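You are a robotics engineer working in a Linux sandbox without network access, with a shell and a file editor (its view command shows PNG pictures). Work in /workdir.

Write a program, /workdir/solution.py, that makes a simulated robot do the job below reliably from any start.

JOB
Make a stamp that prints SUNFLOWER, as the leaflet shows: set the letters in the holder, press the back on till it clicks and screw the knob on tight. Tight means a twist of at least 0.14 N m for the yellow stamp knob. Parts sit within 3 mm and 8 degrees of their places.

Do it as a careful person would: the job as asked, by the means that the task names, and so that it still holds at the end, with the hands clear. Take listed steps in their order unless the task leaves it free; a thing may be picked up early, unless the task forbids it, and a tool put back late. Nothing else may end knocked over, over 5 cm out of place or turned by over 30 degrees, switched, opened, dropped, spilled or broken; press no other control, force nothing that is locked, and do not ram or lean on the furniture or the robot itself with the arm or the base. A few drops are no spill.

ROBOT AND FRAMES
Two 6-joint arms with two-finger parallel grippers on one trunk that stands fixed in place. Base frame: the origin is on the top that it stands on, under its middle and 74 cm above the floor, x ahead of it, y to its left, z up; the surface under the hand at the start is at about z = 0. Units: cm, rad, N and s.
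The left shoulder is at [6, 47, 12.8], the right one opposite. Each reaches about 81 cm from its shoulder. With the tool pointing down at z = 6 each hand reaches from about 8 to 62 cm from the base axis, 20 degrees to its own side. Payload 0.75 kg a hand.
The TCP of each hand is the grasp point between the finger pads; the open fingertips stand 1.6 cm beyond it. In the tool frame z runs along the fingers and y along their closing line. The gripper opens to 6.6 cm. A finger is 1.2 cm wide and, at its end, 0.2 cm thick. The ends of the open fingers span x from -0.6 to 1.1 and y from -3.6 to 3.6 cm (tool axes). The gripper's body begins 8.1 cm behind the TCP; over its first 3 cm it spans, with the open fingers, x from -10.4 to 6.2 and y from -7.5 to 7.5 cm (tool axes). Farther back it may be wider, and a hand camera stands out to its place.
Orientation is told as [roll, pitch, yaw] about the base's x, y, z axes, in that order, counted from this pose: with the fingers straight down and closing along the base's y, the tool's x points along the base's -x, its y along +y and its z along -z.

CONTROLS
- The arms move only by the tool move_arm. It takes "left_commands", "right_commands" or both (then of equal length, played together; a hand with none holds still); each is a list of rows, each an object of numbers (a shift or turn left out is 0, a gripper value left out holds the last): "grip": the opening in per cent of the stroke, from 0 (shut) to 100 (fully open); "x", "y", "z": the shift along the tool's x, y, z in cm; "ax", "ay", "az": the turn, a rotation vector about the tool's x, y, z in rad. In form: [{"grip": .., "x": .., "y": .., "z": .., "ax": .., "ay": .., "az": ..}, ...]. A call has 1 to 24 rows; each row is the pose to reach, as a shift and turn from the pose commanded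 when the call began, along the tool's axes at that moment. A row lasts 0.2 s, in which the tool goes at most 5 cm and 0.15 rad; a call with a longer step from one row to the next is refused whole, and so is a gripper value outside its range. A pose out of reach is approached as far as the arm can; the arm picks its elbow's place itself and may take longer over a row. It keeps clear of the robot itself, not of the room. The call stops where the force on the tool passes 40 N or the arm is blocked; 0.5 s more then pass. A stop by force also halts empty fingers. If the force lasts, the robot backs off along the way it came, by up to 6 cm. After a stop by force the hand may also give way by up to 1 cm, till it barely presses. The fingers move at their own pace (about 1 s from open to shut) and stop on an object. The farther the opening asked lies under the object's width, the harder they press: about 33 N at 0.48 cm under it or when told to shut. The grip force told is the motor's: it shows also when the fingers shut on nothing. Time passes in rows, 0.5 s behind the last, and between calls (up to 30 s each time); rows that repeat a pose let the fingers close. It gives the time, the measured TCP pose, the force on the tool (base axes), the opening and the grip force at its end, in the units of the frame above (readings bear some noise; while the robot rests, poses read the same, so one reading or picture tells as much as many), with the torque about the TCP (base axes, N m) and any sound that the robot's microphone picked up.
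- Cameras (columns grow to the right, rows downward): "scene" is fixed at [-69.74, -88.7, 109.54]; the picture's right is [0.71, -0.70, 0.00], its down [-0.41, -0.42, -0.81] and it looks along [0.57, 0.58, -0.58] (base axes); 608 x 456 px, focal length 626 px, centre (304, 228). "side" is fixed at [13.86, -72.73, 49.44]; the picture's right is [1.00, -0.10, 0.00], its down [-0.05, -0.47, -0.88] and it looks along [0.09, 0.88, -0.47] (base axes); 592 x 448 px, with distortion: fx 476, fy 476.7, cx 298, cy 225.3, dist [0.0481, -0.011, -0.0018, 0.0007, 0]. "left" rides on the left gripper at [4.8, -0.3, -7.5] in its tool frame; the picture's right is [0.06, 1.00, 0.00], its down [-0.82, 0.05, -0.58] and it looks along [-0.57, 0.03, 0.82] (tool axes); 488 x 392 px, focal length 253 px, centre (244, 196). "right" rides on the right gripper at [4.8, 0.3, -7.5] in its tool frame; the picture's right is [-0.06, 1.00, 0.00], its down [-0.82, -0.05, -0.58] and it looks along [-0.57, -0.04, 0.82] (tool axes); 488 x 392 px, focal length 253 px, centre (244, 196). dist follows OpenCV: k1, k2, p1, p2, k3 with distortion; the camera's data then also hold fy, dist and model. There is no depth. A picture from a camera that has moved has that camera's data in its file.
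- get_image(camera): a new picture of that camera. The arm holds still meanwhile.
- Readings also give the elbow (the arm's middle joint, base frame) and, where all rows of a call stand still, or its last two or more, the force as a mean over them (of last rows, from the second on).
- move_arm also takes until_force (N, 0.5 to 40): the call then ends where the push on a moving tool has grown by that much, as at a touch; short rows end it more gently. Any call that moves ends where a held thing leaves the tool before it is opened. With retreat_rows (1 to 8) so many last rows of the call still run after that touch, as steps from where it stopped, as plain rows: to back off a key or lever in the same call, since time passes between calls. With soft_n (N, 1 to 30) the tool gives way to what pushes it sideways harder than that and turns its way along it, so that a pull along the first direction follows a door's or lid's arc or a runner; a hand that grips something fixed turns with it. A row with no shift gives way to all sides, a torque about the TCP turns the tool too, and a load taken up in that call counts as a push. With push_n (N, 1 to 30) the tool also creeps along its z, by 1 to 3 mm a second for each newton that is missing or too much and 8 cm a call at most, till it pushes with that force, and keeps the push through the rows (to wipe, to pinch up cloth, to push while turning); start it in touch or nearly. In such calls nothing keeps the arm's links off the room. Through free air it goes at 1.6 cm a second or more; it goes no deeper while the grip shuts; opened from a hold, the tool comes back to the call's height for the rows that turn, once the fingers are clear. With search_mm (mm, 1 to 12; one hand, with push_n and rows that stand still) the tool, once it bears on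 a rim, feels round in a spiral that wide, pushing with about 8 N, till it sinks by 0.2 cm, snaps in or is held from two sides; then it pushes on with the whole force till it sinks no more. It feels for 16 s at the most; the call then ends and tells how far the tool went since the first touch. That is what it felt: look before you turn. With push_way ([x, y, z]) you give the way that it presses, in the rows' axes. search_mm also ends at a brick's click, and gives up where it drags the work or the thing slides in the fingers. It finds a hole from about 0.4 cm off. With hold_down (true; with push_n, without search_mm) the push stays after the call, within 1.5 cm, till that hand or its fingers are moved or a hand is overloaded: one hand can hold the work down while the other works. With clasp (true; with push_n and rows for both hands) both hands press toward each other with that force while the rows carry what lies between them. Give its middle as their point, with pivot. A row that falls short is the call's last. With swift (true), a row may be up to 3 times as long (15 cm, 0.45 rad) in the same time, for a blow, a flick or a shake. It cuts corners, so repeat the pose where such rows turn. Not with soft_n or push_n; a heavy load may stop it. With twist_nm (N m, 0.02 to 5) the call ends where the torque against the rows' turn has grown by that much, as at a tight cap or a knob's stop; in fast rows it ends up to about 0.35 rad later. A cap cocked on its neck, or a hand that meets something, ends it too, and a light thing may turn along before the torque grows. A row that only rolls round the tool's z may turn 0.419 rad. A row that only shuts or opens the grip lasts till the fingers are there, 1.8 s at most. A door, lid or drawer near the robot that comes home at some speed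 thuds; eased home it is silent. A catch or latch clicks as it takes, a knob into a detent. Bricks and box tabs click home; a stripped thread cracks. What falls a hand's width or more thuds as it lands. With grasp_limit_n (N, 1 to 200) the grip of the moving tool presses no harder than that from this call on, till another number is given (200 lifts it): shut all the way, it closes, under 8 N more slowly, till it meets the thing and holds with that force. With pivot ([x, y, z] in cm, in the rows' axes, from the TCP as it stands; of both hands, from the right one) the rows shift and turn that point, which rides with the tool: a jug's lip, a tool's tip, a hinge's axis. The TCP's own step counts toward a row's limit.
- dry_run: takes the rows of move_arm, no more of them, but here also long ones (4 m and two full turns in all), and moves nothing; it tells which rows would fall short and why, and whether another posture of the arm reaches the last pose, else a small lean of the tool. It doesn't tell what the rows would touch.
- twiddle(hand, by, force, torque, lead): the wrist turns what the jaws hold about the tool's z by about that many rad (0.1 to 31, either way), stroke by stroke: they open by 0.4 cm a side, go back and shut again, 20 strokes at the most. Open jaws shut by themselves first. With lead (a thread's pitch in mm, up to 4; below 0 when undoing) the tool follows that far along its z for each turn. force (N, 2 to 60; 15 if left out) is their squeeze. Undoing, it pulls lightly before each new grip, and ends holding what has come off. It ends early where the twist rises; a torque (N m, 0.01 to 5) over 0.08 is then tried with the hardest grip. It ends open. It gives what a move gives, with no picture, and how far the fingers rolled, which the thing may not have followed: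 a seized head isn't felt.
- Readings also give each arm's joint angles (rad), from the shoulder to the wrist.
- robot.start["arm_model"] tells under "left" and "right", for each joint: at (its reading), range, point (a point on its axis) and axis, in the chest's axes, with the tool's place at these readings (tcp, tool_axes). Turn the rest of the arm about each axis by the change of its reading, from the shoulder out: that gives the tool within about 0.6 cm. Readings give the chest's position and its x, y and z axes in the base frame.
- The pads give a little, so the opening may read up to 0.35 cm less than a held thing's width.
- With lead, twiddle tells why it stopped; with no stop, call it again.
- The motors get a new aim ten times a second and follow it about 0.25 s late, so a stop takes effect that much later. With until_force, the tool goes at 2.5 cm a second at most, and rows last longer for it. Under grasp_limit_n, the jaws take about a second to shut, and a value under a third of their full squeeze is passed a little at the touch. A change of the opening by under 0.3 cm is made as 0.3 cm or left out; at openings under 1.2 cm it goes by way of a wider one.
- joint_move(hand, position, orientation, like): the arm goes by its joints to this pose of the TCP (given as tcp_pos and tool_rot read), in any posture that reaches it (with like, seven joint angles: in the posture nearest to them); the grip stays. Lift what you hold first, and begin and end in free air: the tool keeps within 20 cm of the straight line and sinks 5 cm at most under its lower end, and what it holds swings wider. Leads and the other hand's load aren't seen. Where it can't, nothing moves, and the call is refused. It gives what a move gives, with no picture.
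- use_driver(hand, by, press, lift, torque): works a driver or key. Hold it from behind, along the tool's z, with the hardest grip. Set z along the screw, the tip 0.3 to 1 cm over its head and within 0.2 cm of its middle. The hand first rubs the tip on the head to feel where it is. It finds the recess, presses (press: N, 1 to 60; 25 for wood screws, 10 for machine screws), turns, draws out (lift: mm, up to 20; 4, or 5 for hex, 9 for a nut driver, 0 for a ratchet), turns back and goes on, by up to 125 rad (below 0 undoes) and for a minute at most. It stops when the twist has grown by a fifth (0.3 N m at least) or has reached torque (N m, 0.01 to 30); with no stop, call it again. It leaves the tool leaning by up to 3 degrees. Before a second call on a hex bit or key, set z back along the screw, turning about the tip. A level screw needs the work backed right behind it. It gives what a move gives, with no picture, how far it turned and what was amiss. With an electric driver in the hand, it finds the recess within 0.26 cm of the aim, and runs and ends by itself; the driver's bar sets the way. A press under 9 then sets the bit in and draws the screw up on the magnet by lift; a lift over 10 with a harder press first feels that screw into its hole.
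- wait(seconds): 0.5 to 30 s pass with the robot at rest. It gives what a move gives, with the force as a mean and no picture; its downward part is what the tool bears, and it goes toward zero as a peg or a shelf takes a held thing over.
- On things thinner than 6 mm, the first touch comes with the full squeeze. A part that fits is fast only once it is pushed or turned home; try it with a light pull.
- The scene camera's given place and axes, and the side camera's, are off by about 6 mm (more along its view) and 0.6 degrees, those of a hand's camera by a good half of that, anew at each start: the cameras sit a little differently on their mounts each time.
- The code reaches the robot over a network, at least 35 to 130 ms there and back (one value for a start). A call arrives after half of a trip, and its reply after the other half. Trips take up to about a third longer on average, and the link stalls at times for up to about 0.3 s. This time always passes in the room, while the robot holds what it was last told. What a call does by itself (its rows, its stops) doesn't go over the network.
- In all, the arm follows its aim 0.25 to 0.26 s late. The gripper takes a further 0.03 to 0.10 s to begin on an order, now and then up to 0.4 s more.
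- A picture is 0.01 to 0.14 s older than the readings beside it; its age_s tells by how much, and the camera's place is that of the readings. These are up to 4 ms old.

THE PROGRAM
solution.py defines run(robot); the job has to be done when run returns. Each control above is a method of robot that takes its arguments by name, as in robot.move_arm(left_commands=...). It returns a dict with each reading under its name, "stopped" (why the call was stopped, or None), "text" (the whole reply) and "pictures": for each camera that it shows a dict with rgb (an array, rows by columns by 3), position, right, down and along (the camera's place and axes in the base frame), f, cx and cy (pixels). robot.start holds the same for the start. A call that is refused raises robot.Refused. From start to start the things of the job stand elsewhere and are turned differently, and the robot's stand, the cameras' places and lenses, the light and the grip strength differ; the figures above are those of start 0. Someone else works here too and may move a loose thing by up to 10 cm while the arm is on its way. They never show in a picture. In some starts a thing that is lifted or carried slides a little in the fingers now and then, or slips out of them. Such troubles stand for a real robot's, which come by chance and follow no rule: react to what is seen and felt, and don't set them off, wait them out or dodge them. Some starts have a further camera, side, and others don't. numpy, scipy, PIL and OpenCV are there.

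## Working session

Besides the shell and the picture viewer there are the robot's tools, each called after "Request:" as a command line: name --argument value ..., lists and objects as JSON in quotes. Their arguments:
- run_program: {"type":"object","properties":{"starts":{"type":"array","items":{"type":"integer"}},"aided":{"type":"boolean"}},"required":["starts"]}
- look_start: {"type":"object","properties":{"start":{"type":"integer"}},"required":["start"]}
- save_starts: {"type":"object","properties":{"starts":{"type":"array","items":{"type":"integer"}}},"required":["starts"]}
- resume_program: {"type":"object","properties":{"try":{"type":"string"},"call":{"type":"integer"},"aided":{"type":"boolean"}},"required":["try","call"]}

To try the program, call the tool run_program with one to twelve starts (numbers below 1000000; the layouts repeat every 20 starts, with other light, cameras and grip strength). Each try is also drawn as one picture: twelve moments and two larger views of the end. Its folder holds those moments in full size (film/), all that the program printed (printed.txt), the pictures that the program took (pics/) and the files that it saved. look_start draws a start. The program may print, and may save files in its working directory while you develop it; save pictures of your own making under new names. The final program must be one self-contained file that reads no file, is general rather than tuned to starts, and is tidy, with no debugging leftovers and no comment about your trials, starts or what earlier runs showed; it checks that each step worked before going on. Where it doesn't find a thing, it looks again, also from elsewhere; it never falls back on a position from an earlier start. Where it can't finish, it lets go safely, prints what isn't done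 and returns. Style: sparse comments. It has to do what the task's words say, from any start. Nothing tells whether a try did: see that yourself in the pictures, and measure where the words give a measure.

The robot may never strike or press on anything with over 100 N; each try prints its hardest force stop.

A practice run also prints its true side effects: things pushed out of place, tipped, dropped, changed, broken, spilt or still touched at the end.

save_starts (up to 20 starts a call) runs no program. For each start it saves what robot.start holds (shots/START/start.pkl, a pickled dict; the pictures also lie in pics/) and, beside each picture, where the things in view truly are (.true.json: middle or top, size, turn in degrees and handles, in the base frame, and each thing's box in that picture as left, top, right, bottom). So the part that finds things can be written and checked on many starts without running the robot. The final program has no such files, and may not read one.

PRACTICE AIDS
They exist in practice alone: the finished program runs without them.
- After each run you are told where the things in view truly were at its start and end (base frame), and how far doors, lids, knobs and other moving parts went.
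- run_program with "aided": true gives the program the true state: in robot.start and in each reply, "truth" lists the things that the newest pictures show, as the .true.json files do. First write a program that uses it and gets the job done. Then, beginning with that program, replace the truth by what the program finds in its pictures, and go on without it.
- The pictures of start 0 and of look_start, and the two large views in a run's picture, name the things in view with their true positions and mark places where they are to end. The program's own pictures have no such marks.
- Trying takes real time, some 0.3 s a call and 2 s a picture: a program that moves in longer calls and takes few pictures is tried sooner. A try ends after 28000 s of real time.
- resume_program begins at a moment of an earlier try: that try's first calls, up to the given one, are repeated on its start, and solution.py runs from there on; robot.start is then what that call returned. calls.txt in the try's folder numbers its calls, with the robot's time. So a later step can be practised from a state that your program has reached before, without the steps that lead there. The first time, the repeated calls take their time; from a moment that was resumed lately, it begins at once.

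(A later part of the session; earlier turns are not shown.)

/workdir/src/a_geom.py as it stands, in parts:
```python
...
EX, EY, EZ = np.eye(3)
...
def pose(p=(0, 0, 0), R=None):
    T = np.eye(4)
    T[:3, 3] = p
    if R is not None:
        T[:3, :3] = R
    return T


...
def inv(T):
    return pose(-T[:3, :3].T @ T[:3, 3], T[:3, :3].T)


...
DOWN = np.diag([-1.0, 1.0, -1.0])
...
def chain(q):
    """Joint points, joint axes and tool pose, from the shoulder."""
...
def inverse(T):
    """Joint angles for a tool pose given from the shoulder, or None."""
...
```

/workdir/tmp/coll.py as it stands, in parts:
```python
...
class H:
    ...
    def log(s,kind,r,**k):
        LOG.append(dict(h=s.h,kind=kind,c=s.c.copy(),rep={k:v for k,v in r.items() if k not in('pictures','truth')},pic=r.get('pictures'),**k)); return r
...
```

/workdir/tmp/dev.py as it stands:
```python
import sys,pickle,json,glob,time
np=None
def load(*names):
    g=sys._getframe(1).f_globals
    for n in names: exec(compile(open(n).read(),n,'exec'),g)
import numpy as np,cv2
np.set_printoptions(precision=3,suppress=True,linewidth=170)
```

```bash
cd /workdir; cat > tmp/fr3.py <<'E'
from dev import *
load('src/a_geom.py')
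def rd(rep,h): return pose(rep[h+'_tcp_pos'],Rotation.from_euler('xyz',rep[h+'_tool_rot']).as_matrix()@DOWN)
def grav(q):
    P,A,T=chain(q)
    ms=[(0.8,(P[1]+P[2])*.6),(0.7,(P[2]+P[3])/2),(0.9,P[4]+T[:3,2]*9-T[:3,0]*1.5)]; first=[0,0,1,2,2,2]
    return np.array([sum(m*9.81*np.cross(c-P[j],-EZ)@A[j]/100 for m,c in ms[first[j]:]) for j in range(6)])
ALL=[]
for run in ('003_start0','003_start17'):
  st,L=pickle.load(open(f'runs/{run}/log.pkl','rb'))
  for h,sg in(('left',-1),('right',1)):
    S=pose((6,-47*sg,12.8)); rows=[]; qp=None
    for e in L:
        if e['h']!=h or e['kind']=='pic': continue
        T=rd(e['rep'],h); q=inverse(inv(S)@T); qc=inverse(inv(S)@e['c']); P,A,Tt=chain(q)
        F=np.array(e['rep'][h+'_ft_force']); M=np.array(e['rep'][h+'_ft_torque'])
        tau=np.cross(A,Tt[:3,3]-P)@F/100+A@M
        if qp is not None and e['kind']=='move': rows.append(np.c_[(q-qc)*1000,tau,grav(q),(q-qp)*1000,np.full(6,norm(Tt[:2,3]))])
        qp=q
    rows=np.array(rows); ALL.append(rows); print(run,h)
    for j in range(6):
        r=rows[:,j]; X=np.c_[r[:,1],r[:,2],np.ones(len(r))]; c=np.linalg.lstsq(X,r[:,0],rcond=None)[0]
        print('  j',j,'e(mrad)=%.1f*tau %+.1f*g %+.1f'%tuple(c),'res %.1f'%(X@c-r[:,0]).std(),'tau up %.2f dn %.2f'%(np.median(r[r[:,3]>5,1]),np.median(r[r[:,3]<-5,1])))
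rows=np.concatenate(ALL)
for j in(1,2):
  for s in(1,-1):
    r=rows[:,j]; r=r[(r[:,3]*s>4)&(r[:,3]*s<100)]; X=np.c_[r[:,4]-45,np.ones(len(r))]; c=np.linalg.lstsq(X,r[:,0],rcond=None)[0]; print(j,s,c,(X@c-r[:,0]).std())
import json
for f in glob.glob('shots/*/pics/*.true.json'):
    for t in json.load(open(f))['things']:
        if 'leaf' in t['name']: print(f,t)
E
python3 tmp/fr3.py; python3 - <<'E'
import cv2,numpy as np
ims=[cv2.imread(f'/workdir/shots/{s}/pics/000_scene.png') for s in (0,7,2,11)]
cv2.imwrite('/workdir/tmp/a.png',np.vstack([np.hstack(ims[:2]),np.hstack(ims[2:])]))
E
```

```text
003_start0 left
  j 0 e(mrad)=-0.4*tau +0.0*g -0.3 res 3.6 tau up 0.05 dn -0.03
  j 1 e(mrad)=-23.7*tau +0.7*g +17.3 res 14.8 tau up 0.35 dn -0.07
  j 2 e(mrad)=6.2*tau +4.6*g -10.3 res 4.2 tau up -1.13 dn 1.30
  j 3 e(mrad)=-4.6*tau +12.3*g +0.6 res 3.7 tau up -0.01 dn -0.01
  j 4 e(mrad)=-1.5*tau +3.3*g -0.7 res 4.9 tau up 0.62 dn -0.74
  j 5 e(mrad)=45.5*tau +35.3*g +0.0 res 4.6 tau up -0.01 dn 0.01
003_start0 right
  j 0 e(mrad)=5.5*tau +0.0*g +0.5 res 3.3 tau up -0.16 dn 0.07
  j 1 e(mrad)=-26.0*tau +0.7*g +17.2 res 14.2 tau up 0.38 dn -0.11
  j 2 e(mrad)=7.0*tau -0.5*g +7.7 res 3.0 tau up -1.23 dn 1.27
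  j 3 e(mrad)=2.1*tau +10.9*g -0.5 res 3.9 tau up -0.02 dn 0.01
  j 4 e(mrad)=-2.7*tau +9.4*g +0.1 res 4.8 tau up 0.62 dn -0.68
  j 5 e(mrad)=-25.3*tau -8.6*g +1.8 res 5.2 tau up -0.01 dn 0.00
003_start17 left
  j 0 e(mrad)=-0.1*tau +0.0*g +0.7 res 3.6 tau up 0.01 dn 0.05
  j 1 e(mrad)=-12.6*tau +1.7*g +6.4 res 14.2 tau up 0.36 dn -0.07
  j 2 e(mrad)=8.5*tau +0.3*g +5.3 res 4.1 tau up -1.13 dn 1.29
  j 3 e(mrad)=6.5*tau +6.3*g -0.2 res 3.5 tau up -0.05 dn 0.04
  j 4 e(mrad)=-3.7*tau +8.1*g -0.6 res 5.0 tau up 0.51 dn -0.59
  j 5 e(mrad)=44.7*tau +36.2*g +1.2 res 5.1 tau up -0.01 dn 0.01
003_start17 right
  j 0 e(mrad)=4.3*tau +0.0*g -0.2 res 3.7 tau up -0.08 dn 0.08
  j 1 e(mrad)=-10.0*tau +1.2*g +12.2 res 13.0 tau up 0.28 dn -0.11
  j 2 e(mrad)=7.1*tau -0.9*g +11.0 res 4.4 tau up -1.16 dn 1.17
  j 3 e(mrad)=9.1*tau +11.2*g -0.0 res 3.9 tau up -0.06 dn 0.02
  j 4 e(mrad)=-2.8*tau +7.8*g -1.3 res 5.2 tau up 0.23 dn -0.55
  j 5 e(mrad)=48.3*tau -24.7*g -0.1 res 4.8 tau up -0.00 dn 0.01
1 1 [0.268 3.137] 2.5094055690123045
1 -1 [ 0.981 40.76 ] 5.483189417339
2 1 [ 0.027 -2.102] 3.5416711337265823
2 -1 [-0.017 15.227] 3.7008494148725575
shots/9/pics/000_side.true.json {'name': 'stamp leaflet', 'centre': [58.3, -2.0, 13.3], 'size': [42.0, 19.3, 26.5], 'yaw': -90.0, 'tilt': 0, 'foot_top_z': [0.0, 26.5], 'box': [50, 126, 305, 321]}
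shots/9/pics/000_scene.true.json {'name': 'stamp leaflet', 'centre': [58.3, -2.0, 13.3], 'size': [42.0, 19.3, 26.5], 'yaw': -90.0, 'tilt': 0, 'foot_top_z': [0.0, 26.5], 'box': [401, 147, 608, 456]}
shots/9/pics/000_right.true.json {'name': 'stamp leaflet', 'centre': [58.3, -2.0, 13.3], 'size': [42.0, 19.3, 26.5], 'yaw': -90.0, 'tilt': 0, 'foot_top_z': [0.0, 26.5], 'box': [210, 185, 488, 392]}
shots/9/pics/000_left.true.json {'name': 'stamp leaflet', 'centre': [58.3, -2.0, 13.3], 'size': [42.0, 19.3, 26.5], 'yaw': -90.0, 'tilt': 0, 'foot_top_z': [0.0, 26.5], 'box': [0, 161, 326, 392]}
```

View /workdir/tmp/a.png

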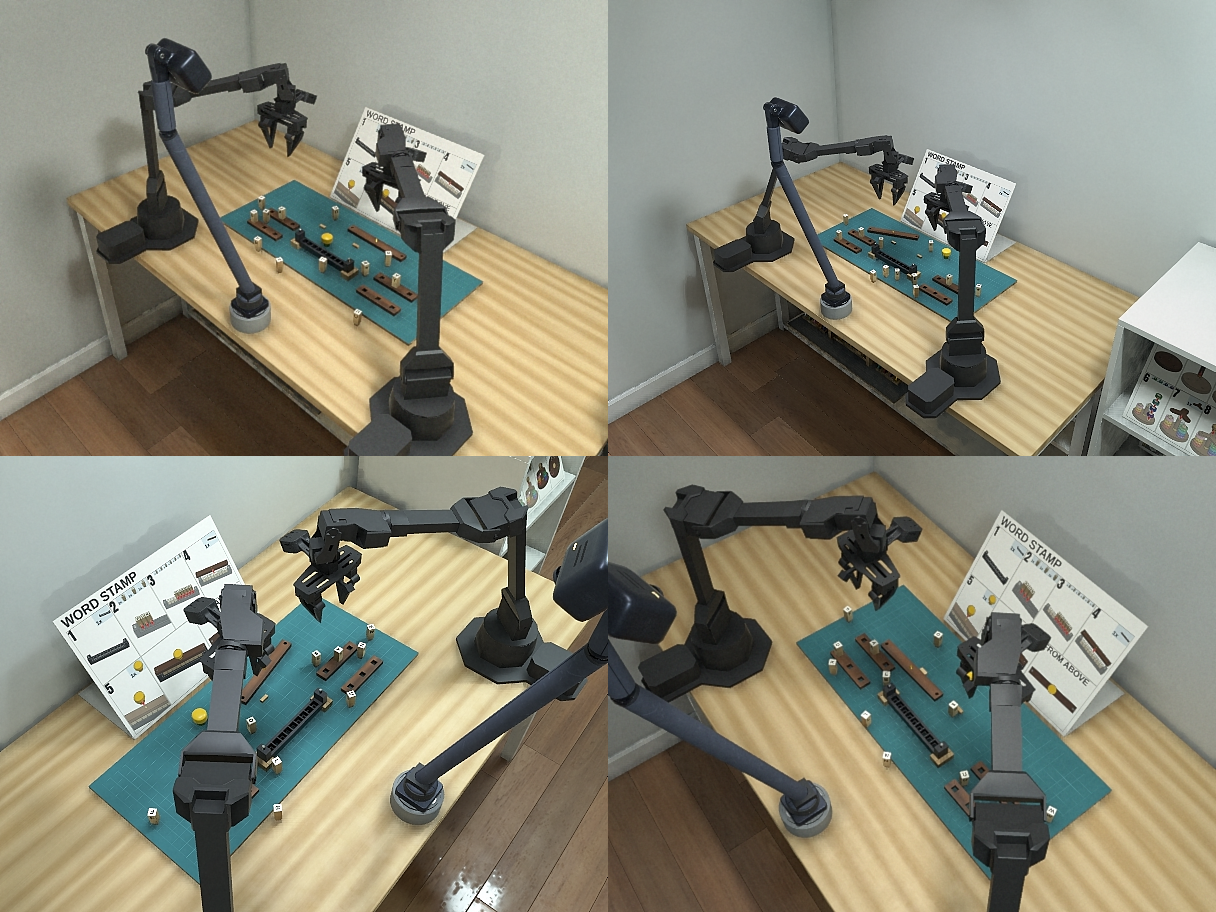

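```bash
cd /workdir; ls; ls src tmp runs; cat src/a_geom.py
```

```text
pics
runs
shots
solution.py
src
start0
tmp
runs:
002_start0
003_start0
003_start14
003_start17

src:
a_geom.py
b_shapes.py
d_vision.py

tmp:
DIM.pkl
a.png
b.png
ba.py
base.py
c.png
coll.py
d.png
dev.py
fg.py
fr.py
fr2.py
fr3.py
k1.py
lay.py
loc.pkl
model0.py
mont.py
pnp.py
rect.py
t1.py
t2.py
t3.py
t4.py
t5.py
t6.py
tri.py
up.py
"""Assembles the SUNFLOWER word stamp. Units: cm, rad, N, s."""
import itertools
from collections import namedtuple

import cv2
import numpy as np
from numpy.linalg import norm
from scipy.spatial import ConvexHull
from scipy.spatial.transform import Rotation

DEG = np.pi / 180
EX, EY, EZ = np.eye(3)


# ---------------------------------------------------------------- geometry

def turn(v):
    return cv2.Rodrigues(np.asarray(v, float))[0]


def rotvec(R):
    return Rotation.from_matrix(R).as_rotvec()


def pose(p=(0, 0, 0), R=None):
    T = np.eye(4)
    T[:3, 3] = p
    if R is not None:
        T[:3, :3] = R
    return T


def spin(v):
    return pose(R=turn(v))


def inv(T):
    return pose(-T[:3, :3].T @ T[:3, 3], T[:3, :3].T)


def apply(T, X):
    return np.asarray(X, float) @ T[:3, :3].T + T[:3, 3]


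def nudge(T, d):
    """T shifted and turned by the six numbers d, along its own axes."""
    return T @ pose(d[:3], turn(d[3:]))


def gap(A, B):
    """The six numbers that nudge A into B."""
    D = inv(A) @ B
    return np.r_[D[:3, 3], rotvec(D[:3, :3])]


def raised(T, dz):
    return pose((0, 0, dz)) @ T


def unit(v):
    return v / np.maximum(norm(v, axis=-1, keepdims=True), 1e-12)


def wrap(a):
    return (a + np.pi) % (2 * np.pi) - np.pi


def heading(T):
    return np.arctan2(T[1, 0], T[0, 0])


def flat(x, y, z, yaw):
    return pose((x, y, z), turn(yaw * EZ))


DOWN = np.diag([-1.0, 1.0, -1.0])


# -------------------------------------------------------------- kinematics

UPPER_ARM = np.array([5.955, 0.0, 30.0])
FOREARM, HAND = 30.0, 19.98
JOINT_AXES = (EZ, EY, EY, EZ, EY, EZ)
JOINT_LINKS = (0 * EZ, UPPER_ARM, FOREARM * EZ, 0 * EZ, 0 * EZ, HAND * EZ)
JOINT_LOW = np.array([-3.05, -1.81, 0.035, -3.05, -1.83, -3.05])
JOINT_HIGH = np.array([3.05, 1.22, 3.1, 3.05, 2.199, 3.05])


def chain(q):
    """Joint points, joint axes and tool pose, from the shoulder."""
    p, R, points, axes = np.zeros(3), np.eye(3), [], []
    for angle, axis, link in zip(q, JOINT_AXES, JOINT_LINKS):
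        points.append(p)
        axes.append(R @ axis)
        R = R @ turn(angle * axis)
        p = p + R @ link
    return np.array(points), np.array(axes), pose(p, R)


def forward(q):
    return chain(q)[2]


def inverse(T):
    """Joint angles for a tool pose given from the shoulder, or None."""
    w = T[:3, 3] - HAND * T[:3, 2]
    upper, bend = norm(UPPER_ARM), np.arctan2(UPPER_ARM[0], UPPER_ARM[2])
    c = (w @ w - upper ** 2 - FOREARM ** 2) / (2 * upper * FOREARM)
    if abs(c) >= 1:
        return None
    elbow = np.arccos(c)
    waist = np.arctan2(w[1], w[0])
    lift = np.arctan2(norm(w[:2]), w[2]) - np.arctan2(FOREARM * np.sin(elbow), upper + FOREARM * c)
    W = (turn(waist * EZ) @ turn((lift + elbow) * EY)).T @ T[:3, :3]
    return np.array([waist, lift - bend, elbow + bend, np.arctan2(W[1, 2], W[0, 2]),
                     np.arccos(np.clip(W[2, 2], -1, 1)), np.arctan2(W[2, 1], -W[2, 0])])
```

```bash
cd /workdir; cat src/b_shapes.py src/d_vision.py
```

```text
# ------------------------------------------------------------------ shapes

MAT, WOOD, DARK, WHITE, YELLOW, ANY = range(6)


def corners(x, y, z):
    return np.array(list(itertools.product(x, y, z)), float)


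def block(cx, cy, sx, sy, z0, z1):
    return corners((cx - sx / 2, cx + sx / 2), (cy - sy / 2, cy + sy / 2), (z0, z1))


def lathe(cx, cy, profile, sides=16):
    a = np.arange(sides) * 2 * np.pi / sides
    return np.array([(cx + r * np.cos(t), cy + r * np.sin(t), z) for r, z in profile for t in a])


def spread(a, b, step):
    n = max(1, int(norm(b - a) / step))
    return a + (b - a) * ((np.arange(n) + 0.5) / n)[:, None]


class Shape:
    """Convex solids (vertices, stuff), with points strewn along their edges and printed lines."""

    def __init__(self, solids, lines=(), step=0.08):
        self.solids = solids
        self.stuff = np.array([stuff for _, stuff in solids])
        self.centres = np.array([(v.min(0) + v.max(0)) / 2 for v, _ in solids])
        self.radii = np.array([norm(v - c, axis=1).max() for (v, _), c in zip(solids, self.centres)])
        faces, edges = [], [(np.array(a, float), np.array(b, float), EZ, EZ, -1) for a, b in lines]
        for i, (v, _) in enumerate(solids):
            hull = ConvexHull(v)
            eq = hull.equations
            faces.append(eq[np.unique(eq.round(5) + 0.0, axis=0, return_index=True)[1]])
            for f, others in enumerate(hull.neighbors):
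                for g in others:
                    if f < g and eq[f, :3] @ eq[g, :3] < 0.9999:
                        a, b = np.intersect1d(hull.simplices[f], hull.simplices[g])
                        edges.append((v[a], v[b], eq[f, :3], eq[g, :3], i))
        most = max(map(len, faces))
        self.planes = np.array([np.r_[f, np.repeat(f[:1], most - len(f), 0)] for f in faces])
        rows = []
        for a, b, n1, n2, owner in edges:
            p = spread(a, b, step if norm(b - a) < 100 else 200)
            to_end = np.minimum(norm(p - a, axis=1), norm(p - b, axis=1))
            if owner >= 0 and len(faces[owner]) > 12:
                to_end[:] = 9
            rows.append(np.c_[p, to_end, np.tile(np.r_[(b - a) / len(p), n1, n2, owner], (len(p), 1))])
        rows = np.vstack(rows)
        self.points, self.to_end, self.steps = rows[:, :3], rows[:, 3], rows[:, 4:7]
        self.n1, self.n2, self.owner = rows[:, 7:10], rows[:, 10:13], rows[:, 13].astype(int)

    def cast(self, origin, rays):
        """First hits of rays: which rays, their depth, the solid and the face's normal."""
        c = self.centres - origin
        along = unit(rays) @ c.T
        ray, solid = np.nonzero((c * c).sum(1) - np.maximum(along, 0) ** 2 < self.radii ** 2)
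        height = (self.planes[..., :3] @ origin + self.planes[..., 3])[solid]
        slope = np.einsum('npk,nk->np', self.planes[solid, :, :3], rays[ray])
        t = -height / np.where(slope == 0, 1e-12, slope)
        enter = np.where(slope < 0, t, -np.inf)
        face, depth = enter.argmax(1), enter.max(1)
        hit = np.nonzero((depth > 0) & (depth < np.where(slope >= 0, t, np.inf).min(1)))[0]
        hit = hit[np.argsort(depth[hit])]
        hit = hit[np.unique(ray[hit], return_index=True)[1]]
        return ray[hit], depth[hit], solid[hit], self.planes[solid[hit], face[hit], :3]

    def distance(self, points):
        """A lower bound of each point's distance from the shape, negative inside it."""
        out = norm(points[:, None] - self.centres, axis=2) - self.radii
        i, s = np.nonzero(out < 3)
        inside = np.einsum('npk,nk->np', self.planes[s, :, :3], points[i]) + self.planes[s, :, 3]
        out[i, s] = np.maximum(out[i, s], inside.max(1))
        return out.min(1)


class Thing:
    def __init__(self, name, shape, T):
        self.name, self.shape, self.T = name, shape, T


# ------------------------------------------------------------------ vision

def ramp(v, low, high):
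    return np.clip((v - low) / (high - low), 0, 1)


def sample(image, uv):
    points = uv.reshape(-1, 2).astype(np.float32)
    padded = np.zeros((len(points) // 1024 + 1, 1024, 2), np.float32)
    padded.reshape(-1, 2)[:len(points)] = points
    out = cv2.remap(image, padded, None, cv2.INTER_LINEAR, borderMode=cv2.BORDER_REPLICATE)
    return out.reshape((-1,) + image.shape[2:])[:len(points)].reshape(uv.shape[:-1] + image.shape[2:])


class View:
    """A picture, its camera's pose T and, per pixel, how well the colour suits each stuff."""

    def __init__(self, picture):
        axes = np.c_[picture['right'], picture['down'], picture['along']]
        self.told = pose(picture['position'], Rotation.from_matrix(axes).as_matrix())
        self.T = self.told
        self.f, self.centre = picture['f'], np.array([picture['cx'], picture['cy']]) - 0.5
        self.size = np.array(picture['rgb'].shape[1::-1])
        self.rgb = cv2.GaussianBlur(picture['rgb'].astype(np.float32), (0, 0), 0.6)
        self.fingers = []
        red, green, blue = np.log(self.rgb + 8).transpose(2, 0, 1)
        mat = ramp(green - red, 0.2, 0.42)
        warm = ramp(red - blue, 0.1, 0.3) * ramp(red - green, -0.12, -0.02)
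        grey = (1 - ramp(red - blue, 0.2, 0.4)) * (1 - mat)
        dark = np.maximum(grey * (1 - ramp(green, 4.8, 5.2)), 1 - ramp(green, 3.5, 4.0))
        white = grey * ramp(green, 4.5, 5.0)
        yellow = ramp(green - blue, 0.55, 0.85)
        self.suits = np.dstack([mat, warm, dark, white, yellow, np.full_like(mat, 0.7)]).astype(np.float32)

    def project(self, X):
        c = apply(inv(self.T), X)
        return c[..., :2] / np.maximum(c[..., 2:], 0.1) * self.f + self.centre, c[..., 2]

    def rays(self, uv):
        d = (np.asarray(uv, float) - self.centre) / self.f
        return np.concatenate([d, np.ones(d.shape[:-1] + (1,))], -1) @ self.T[:3, :3].T

    def at_height(self, uv, z):
        d = self.rays(uv)
        return self.T[:3, 3] + d * (z - self.T[2, 3]) / np.minimum(d[..., 2:], -1e-3)

    def inside(self, uv, margin=3):
        return ((uv > margin) & (uv < self.size - 1 - margin)).all(-1)

    def hand(self):
        return [Thing('finger', f.shape, self.T @ f.T) for f in self.fingers]

    def cast(self, uv, things):
        """What the pixels show: depth, index of the thing (-1 for none), stuff and normal."""
        rays = self.rays(uv)
        depth, which = np.full(len(uv), 1e3), np.full(len(uv), -1)
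        stuff, normal = np.full(len(uv), ANY), np.zeros((len(uv), 3))
        for i, thing in enumerate(things):
            R = thing.T[:3, :3]
            ray, d, solid, n = thing.shape.cast(apply(inv(thing.T), self.T[:3, 3]), rays @ R)
            near = d < depth[ray]
            ray = ray[near]
            depth[ray], which[ray] = d[near], i
            stuff[ray], normal[ray] = thing.shape.stuff[solid[near]], n[near] @ R.T
        return depth, which, stuff, normal


Edges = namedtuple('Edges', 'points across sides lit line')
Marks = namedtuple('Marks', 'points across uv weight')


def pick(rows, keep):
    return type(rows)(*(column[keep] for column in rows))


def visible_edges(view, thing, scene, spacing=5.0):
    """Points of the thing at which the picture should show an edge, and what lies on either side."""
    s = thing.shape
    X = apply(thing.T, s.points)
    uv, depth = view.project(X)
    eye = apply(inv(thing.T), view.T[:3, 3]) - s.points
    front1, front2 = (eye * s.n1).sum(1) > 0, (eye * s.n2).sum(1) > 0
    sharp = (s.n1 * s.n2).sum(1) < 0.7
    keep = np.nonzero((depth > 1) & view.inside(uv, 4)
                      & ((front1 != front2) | front1 & (sharp | (s.owner < 0))))[0]
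    run = view.project(X[keep] + s.steps[keep] @ thing.T[:3, :3].T)[0] - uv[keep]
    length = norm(run, axis=1)
    line = s.owner[keep] < 0
    count = np.cumsum(length / np.where(line, 2.5 * spacing, spacing)).astype(int)
    chosen = (np.diff(count, prepend=0) > 0) & (s.to_end[keep] * length / norm(s.steps[keep], axis=1) > 2)
    keep, line, across = keep[chosen], line[chosen], unit(run[chosen])[:, ::-1] * [1, -1]
    uv, depth = uv[keep], depth[keep]
    things = [thing] + [t for t in scene if t is not thing] + view.hand()
    probes = uv[:, None] + np.array([-2.5, -0.3, 0.3, 2.5])[:, None] * across[:, None]
    d, which, stuff, normal = (a.reshape((len(uv), 4) + a.shape[1:])
                               for a in view.cast(probes.reshape(-1, 2), things))
    slack = 0.05 + 0.012 * depth
    free = (d[:, 1:3].min(1) > depth - slack) & (d.min(1) > depth - 8 * slack)
    own = ((which[:, 1:3] == 0) & (abs(d[:, 1:3] - depth[:, None]) < slack[:, None])).any(1)
    bent = (normal[:, 1] * normal[:, 2]).sum(1) < 0.8
    change = stuff[:, 1] != stuff[:, 2]
    clean = (stuff[:, 0] == stuff[:, 1]) & (stuff[:, 2] == stuff[:, 3])
    clean &= change | ((normal[:, ::2] * normal[:, 1::2]).sum(2).min(1) > 0.8)
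    apart = abs(d[:, 1] - d[:, 2]) > 0.5
    ok = free & own & clean & np.where(line, (stuff == MAT).all(1), change | bent | apart)
    lit = np.where(change, 0, normal[:, 2, 2] - normal[:, 1, 2])
    return pick(Edges(s.points[keep], across, stuff[:, 1:3], lit, line), ok)


def find_marks(view, thing, edges, reach):
    """Searches the picture across each expected edge, up to reach pixels to either side."""
    uv = view.project(apply(thing.T, edges.points))[0]
    offsets = np.arange(-2 * np.ceil(reach) - 5, 2 * np.ceil(reach) + 6) / 2
    grid = uv[:, None] + offsets[:, None] * edges.across[:, None]
    side = edges.across[:, ::-1] * [1, -1] * np.where(edges.line, 2.4, 0.8)[:, None]
    profile = np.mean([sample(view.rgb, grid + k * side[:, None]) for k in range(-2, 3)], 0)
    suits = np.concatenate([sample(view.suits[..., :3].copy(), grid), sample(view.suits[..., 3:].copy(), grid)], 2)
    rows = np.arange(len(uv))
    rise = profile[:, 6:-2] - profile[:, 2:-6]
    light = profile.mean(2)
    ridge = 3 * (light[:, 4:-4] - np.maximum(light[:, 8:], light[:, :-8]) / 2
                 - (light[:, 8:] + light[:, :-8]) / 4)
    strength = np.where(edges.line[:, None], ridge, norm(rise, axis=2))
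    fit = (0.1 + suits[rows, :-8, edges.sides[:, 0]]) * (0.1 + suits[rows, 8:, edges.sides[:, 1]]) / 1.21
    fit *= np.where(edges.lit[:, None] * rise.sum(2) < -0.3 * norm(rise, axis=2), 0.35, 1)
    left, mid, right = strength[:, :-2], strength[:, 1:-1], strength[:, 2:]
    scale = np.where(edges.line, 8, 25)[:, None]
    quality = np.where((mid >= left) & (mid > right) & (mid > 4), fit[:, 1:-1] * mid / (abs(mid) + scale), 0)
    quality *= view.inside(grid[:, 5:-5], 2)
    best = (quality * np.exp(-0.5 * (offsets[5:-5] / reach) ** 2)).argmax(1)
    a, b, c = left[rows, best], mid[rows, best], right[rows, best]
    shift = offsets[5:-5][best] + 0.25 * np.clip((a - c) / np.minimum(a - 2 * b + c, -1e-6), -1, 1)
    return Marks(edges.points, edges.across, uv + shift[:, None] * edges.across, quality[rows, best])


def misfit(view, thing, marks):
    """Pixel residuals of the marks and their derivatives by nudges of the camera and of the thing."""
    D = inv(view.T) @ thing.T
    c = apply(D, marks.points)
    xy = c[:, :2] / c[:, 2:]
    residual = ((xy * view.f + view.centre - marks.uv) * marks.across).sum(1)
    g = np.c_[marks.across, -(marks.across * xy).sum(1)] * view.f / c[:, 2:]
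    h = g @ D[:3, :3]
    return residual, -np.c_[g, np.cross(c, g)], np.c_[h, np.cross(marks.points, h)]


def trust(residual, marks, width):
    return marks.weight * np.maximum(1 - (residual / width) ** 2, 0) ** 2


def sigmas(shift, angle):
    return np.diag(1 / np.r_[np.broadcast_to(shift, 3), np.broadcast_to(angle, 3) * DEG] ** 2)


PIXEL_SIGMA = 0.8


def align(movers, sightings, reaches):
    """Fits the poses of views and things to the edges in the pictures.

    movers: (view or thing, prior pose, prior information). sightings: (view, thing, scene).
    Returns the information on the movers and, per sighting, the share of edges found and their number.
    """
    slot = {id(m[0]): slice(6 * i, 6 * i + 6) for i, m in enumerate(movers)}
    for reach in reaches:
        found = []
        for view, thing, scene in sightings:
            edges = visible_edges(view, thing, scene, 5.0 if thing.shape.radii.max() > 5 else 3.0)
            if reach > 6:
                edges = pick(edges, edges.sides[:, 0] != edges.sides[:, 1])
            found.append(find_marks(view, thing, edges, reach))
        for width in np.geomspace(1.5 * reach, max(1.2, 0.4 * reach), 5):
            H, b, shares = np.zeros((6 * len(movers),) * 2), np.zeros(6 * len(movers)), []
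            for mover, prior, info in movers:
                s = slot[id(mover)]
                H[s, s] += info
                b[s] += info @ gap(mover.T, prior)
            for (view, thing, _), marks in zip(sightings, found):
                residual, *derivatives = misfit(view, thing, marks)
                J = np.zeros((len(residual), len(b)))
                for owner, derivative in zip((view, thing), derivatives):
                    if id(owner) in slot:
                        J[:, slot[id(owner)]] = derivative
                w = trust(residual, marks, width) / max(PIXEL_SIGMA, 0.25 * width) ** 2
                H += J.T * w @ J
                b -= J.T @ (w * residual)
                good = (marks.weight > 0.1) & (abs(residual) < 1)
                shares.append((good.sum() / max(len(good), 1), good.sum()))
            step = np.linalg.solve(H, b)
            for mover, _, _ in movers:
                mover.T = nudge(mover.T, step[slot[id(mover)]])
    return H, np.array(shares)


def search_pose(view, board, covariance, rng):
    """Coarse camera pose: the one, drawn around view.T, at which the mat's outline and colour fit best."""
    x, y = np.meshgrid(np.arange(-40, 40, 0.5), np.arange(-60, 60, 0.5))
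    eye = view.T[:3, 3]
    ray, _, solid, _ = board.shape.cast(eye, np.c_[x.ravel(), y.ravel(), np.full(x.size, MAT_TOP)] - eye)
    chart = np.zeros(x.size, np.float32)
    chart[ray] = board.shape.stuff[solid] == MAT
    uv = rng.uniform(0, view.size - 1, (3000, 2))
    uv = uv[view.cast(uv, view.hand())[1] < 0]
    seen = sample(view.suits[..., MAT].copy(), uv)
    weight = 1 - 0.6 * sample(view.suits[..., DARK].copy(), uv)
    local = view.rays(uv) @ view.T[:3, :3]
    mean, spread_, prior = np.zeros(6), covariance, np.linalg.inv(covariance)
    for blur in (3, 3, 2, 2, 1.5, 1.5, 1, 1, 1, 1):
        smooth = cv2.GaussianBlur(chart.reshape(x.shape), (0, 0), blur)
        draws = rng.multivariate_normal(mean, spread_, 500)
        poses = np.array([nudge(view.T, d) for d in draws])
        rays = local @ poses[:, :3, :3].transpose(0, 2, 1)
        t = (MAT_TOP - poses[:, None, 2, 3:]) / np.minimum(rays[..., 2:], -1e-2)
        expected = sample(smooth, (poses[:, None, :2, 3] + rays[..., :2] * t + [40, 60]).clip(0, 300) * 2)
        cost = (expected - seen) ** 2 @ weight + 0.5 * np.einsum('ni,ij,nj->n', draws, prior, draws)
        best = draws[np.argsort(cost)[:40]]
        spread_ = 0.7 * np.cov(best.T) + 0.3 * spread_
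        mean = best.mean(0)
    return nudge(view.T, mean)
```

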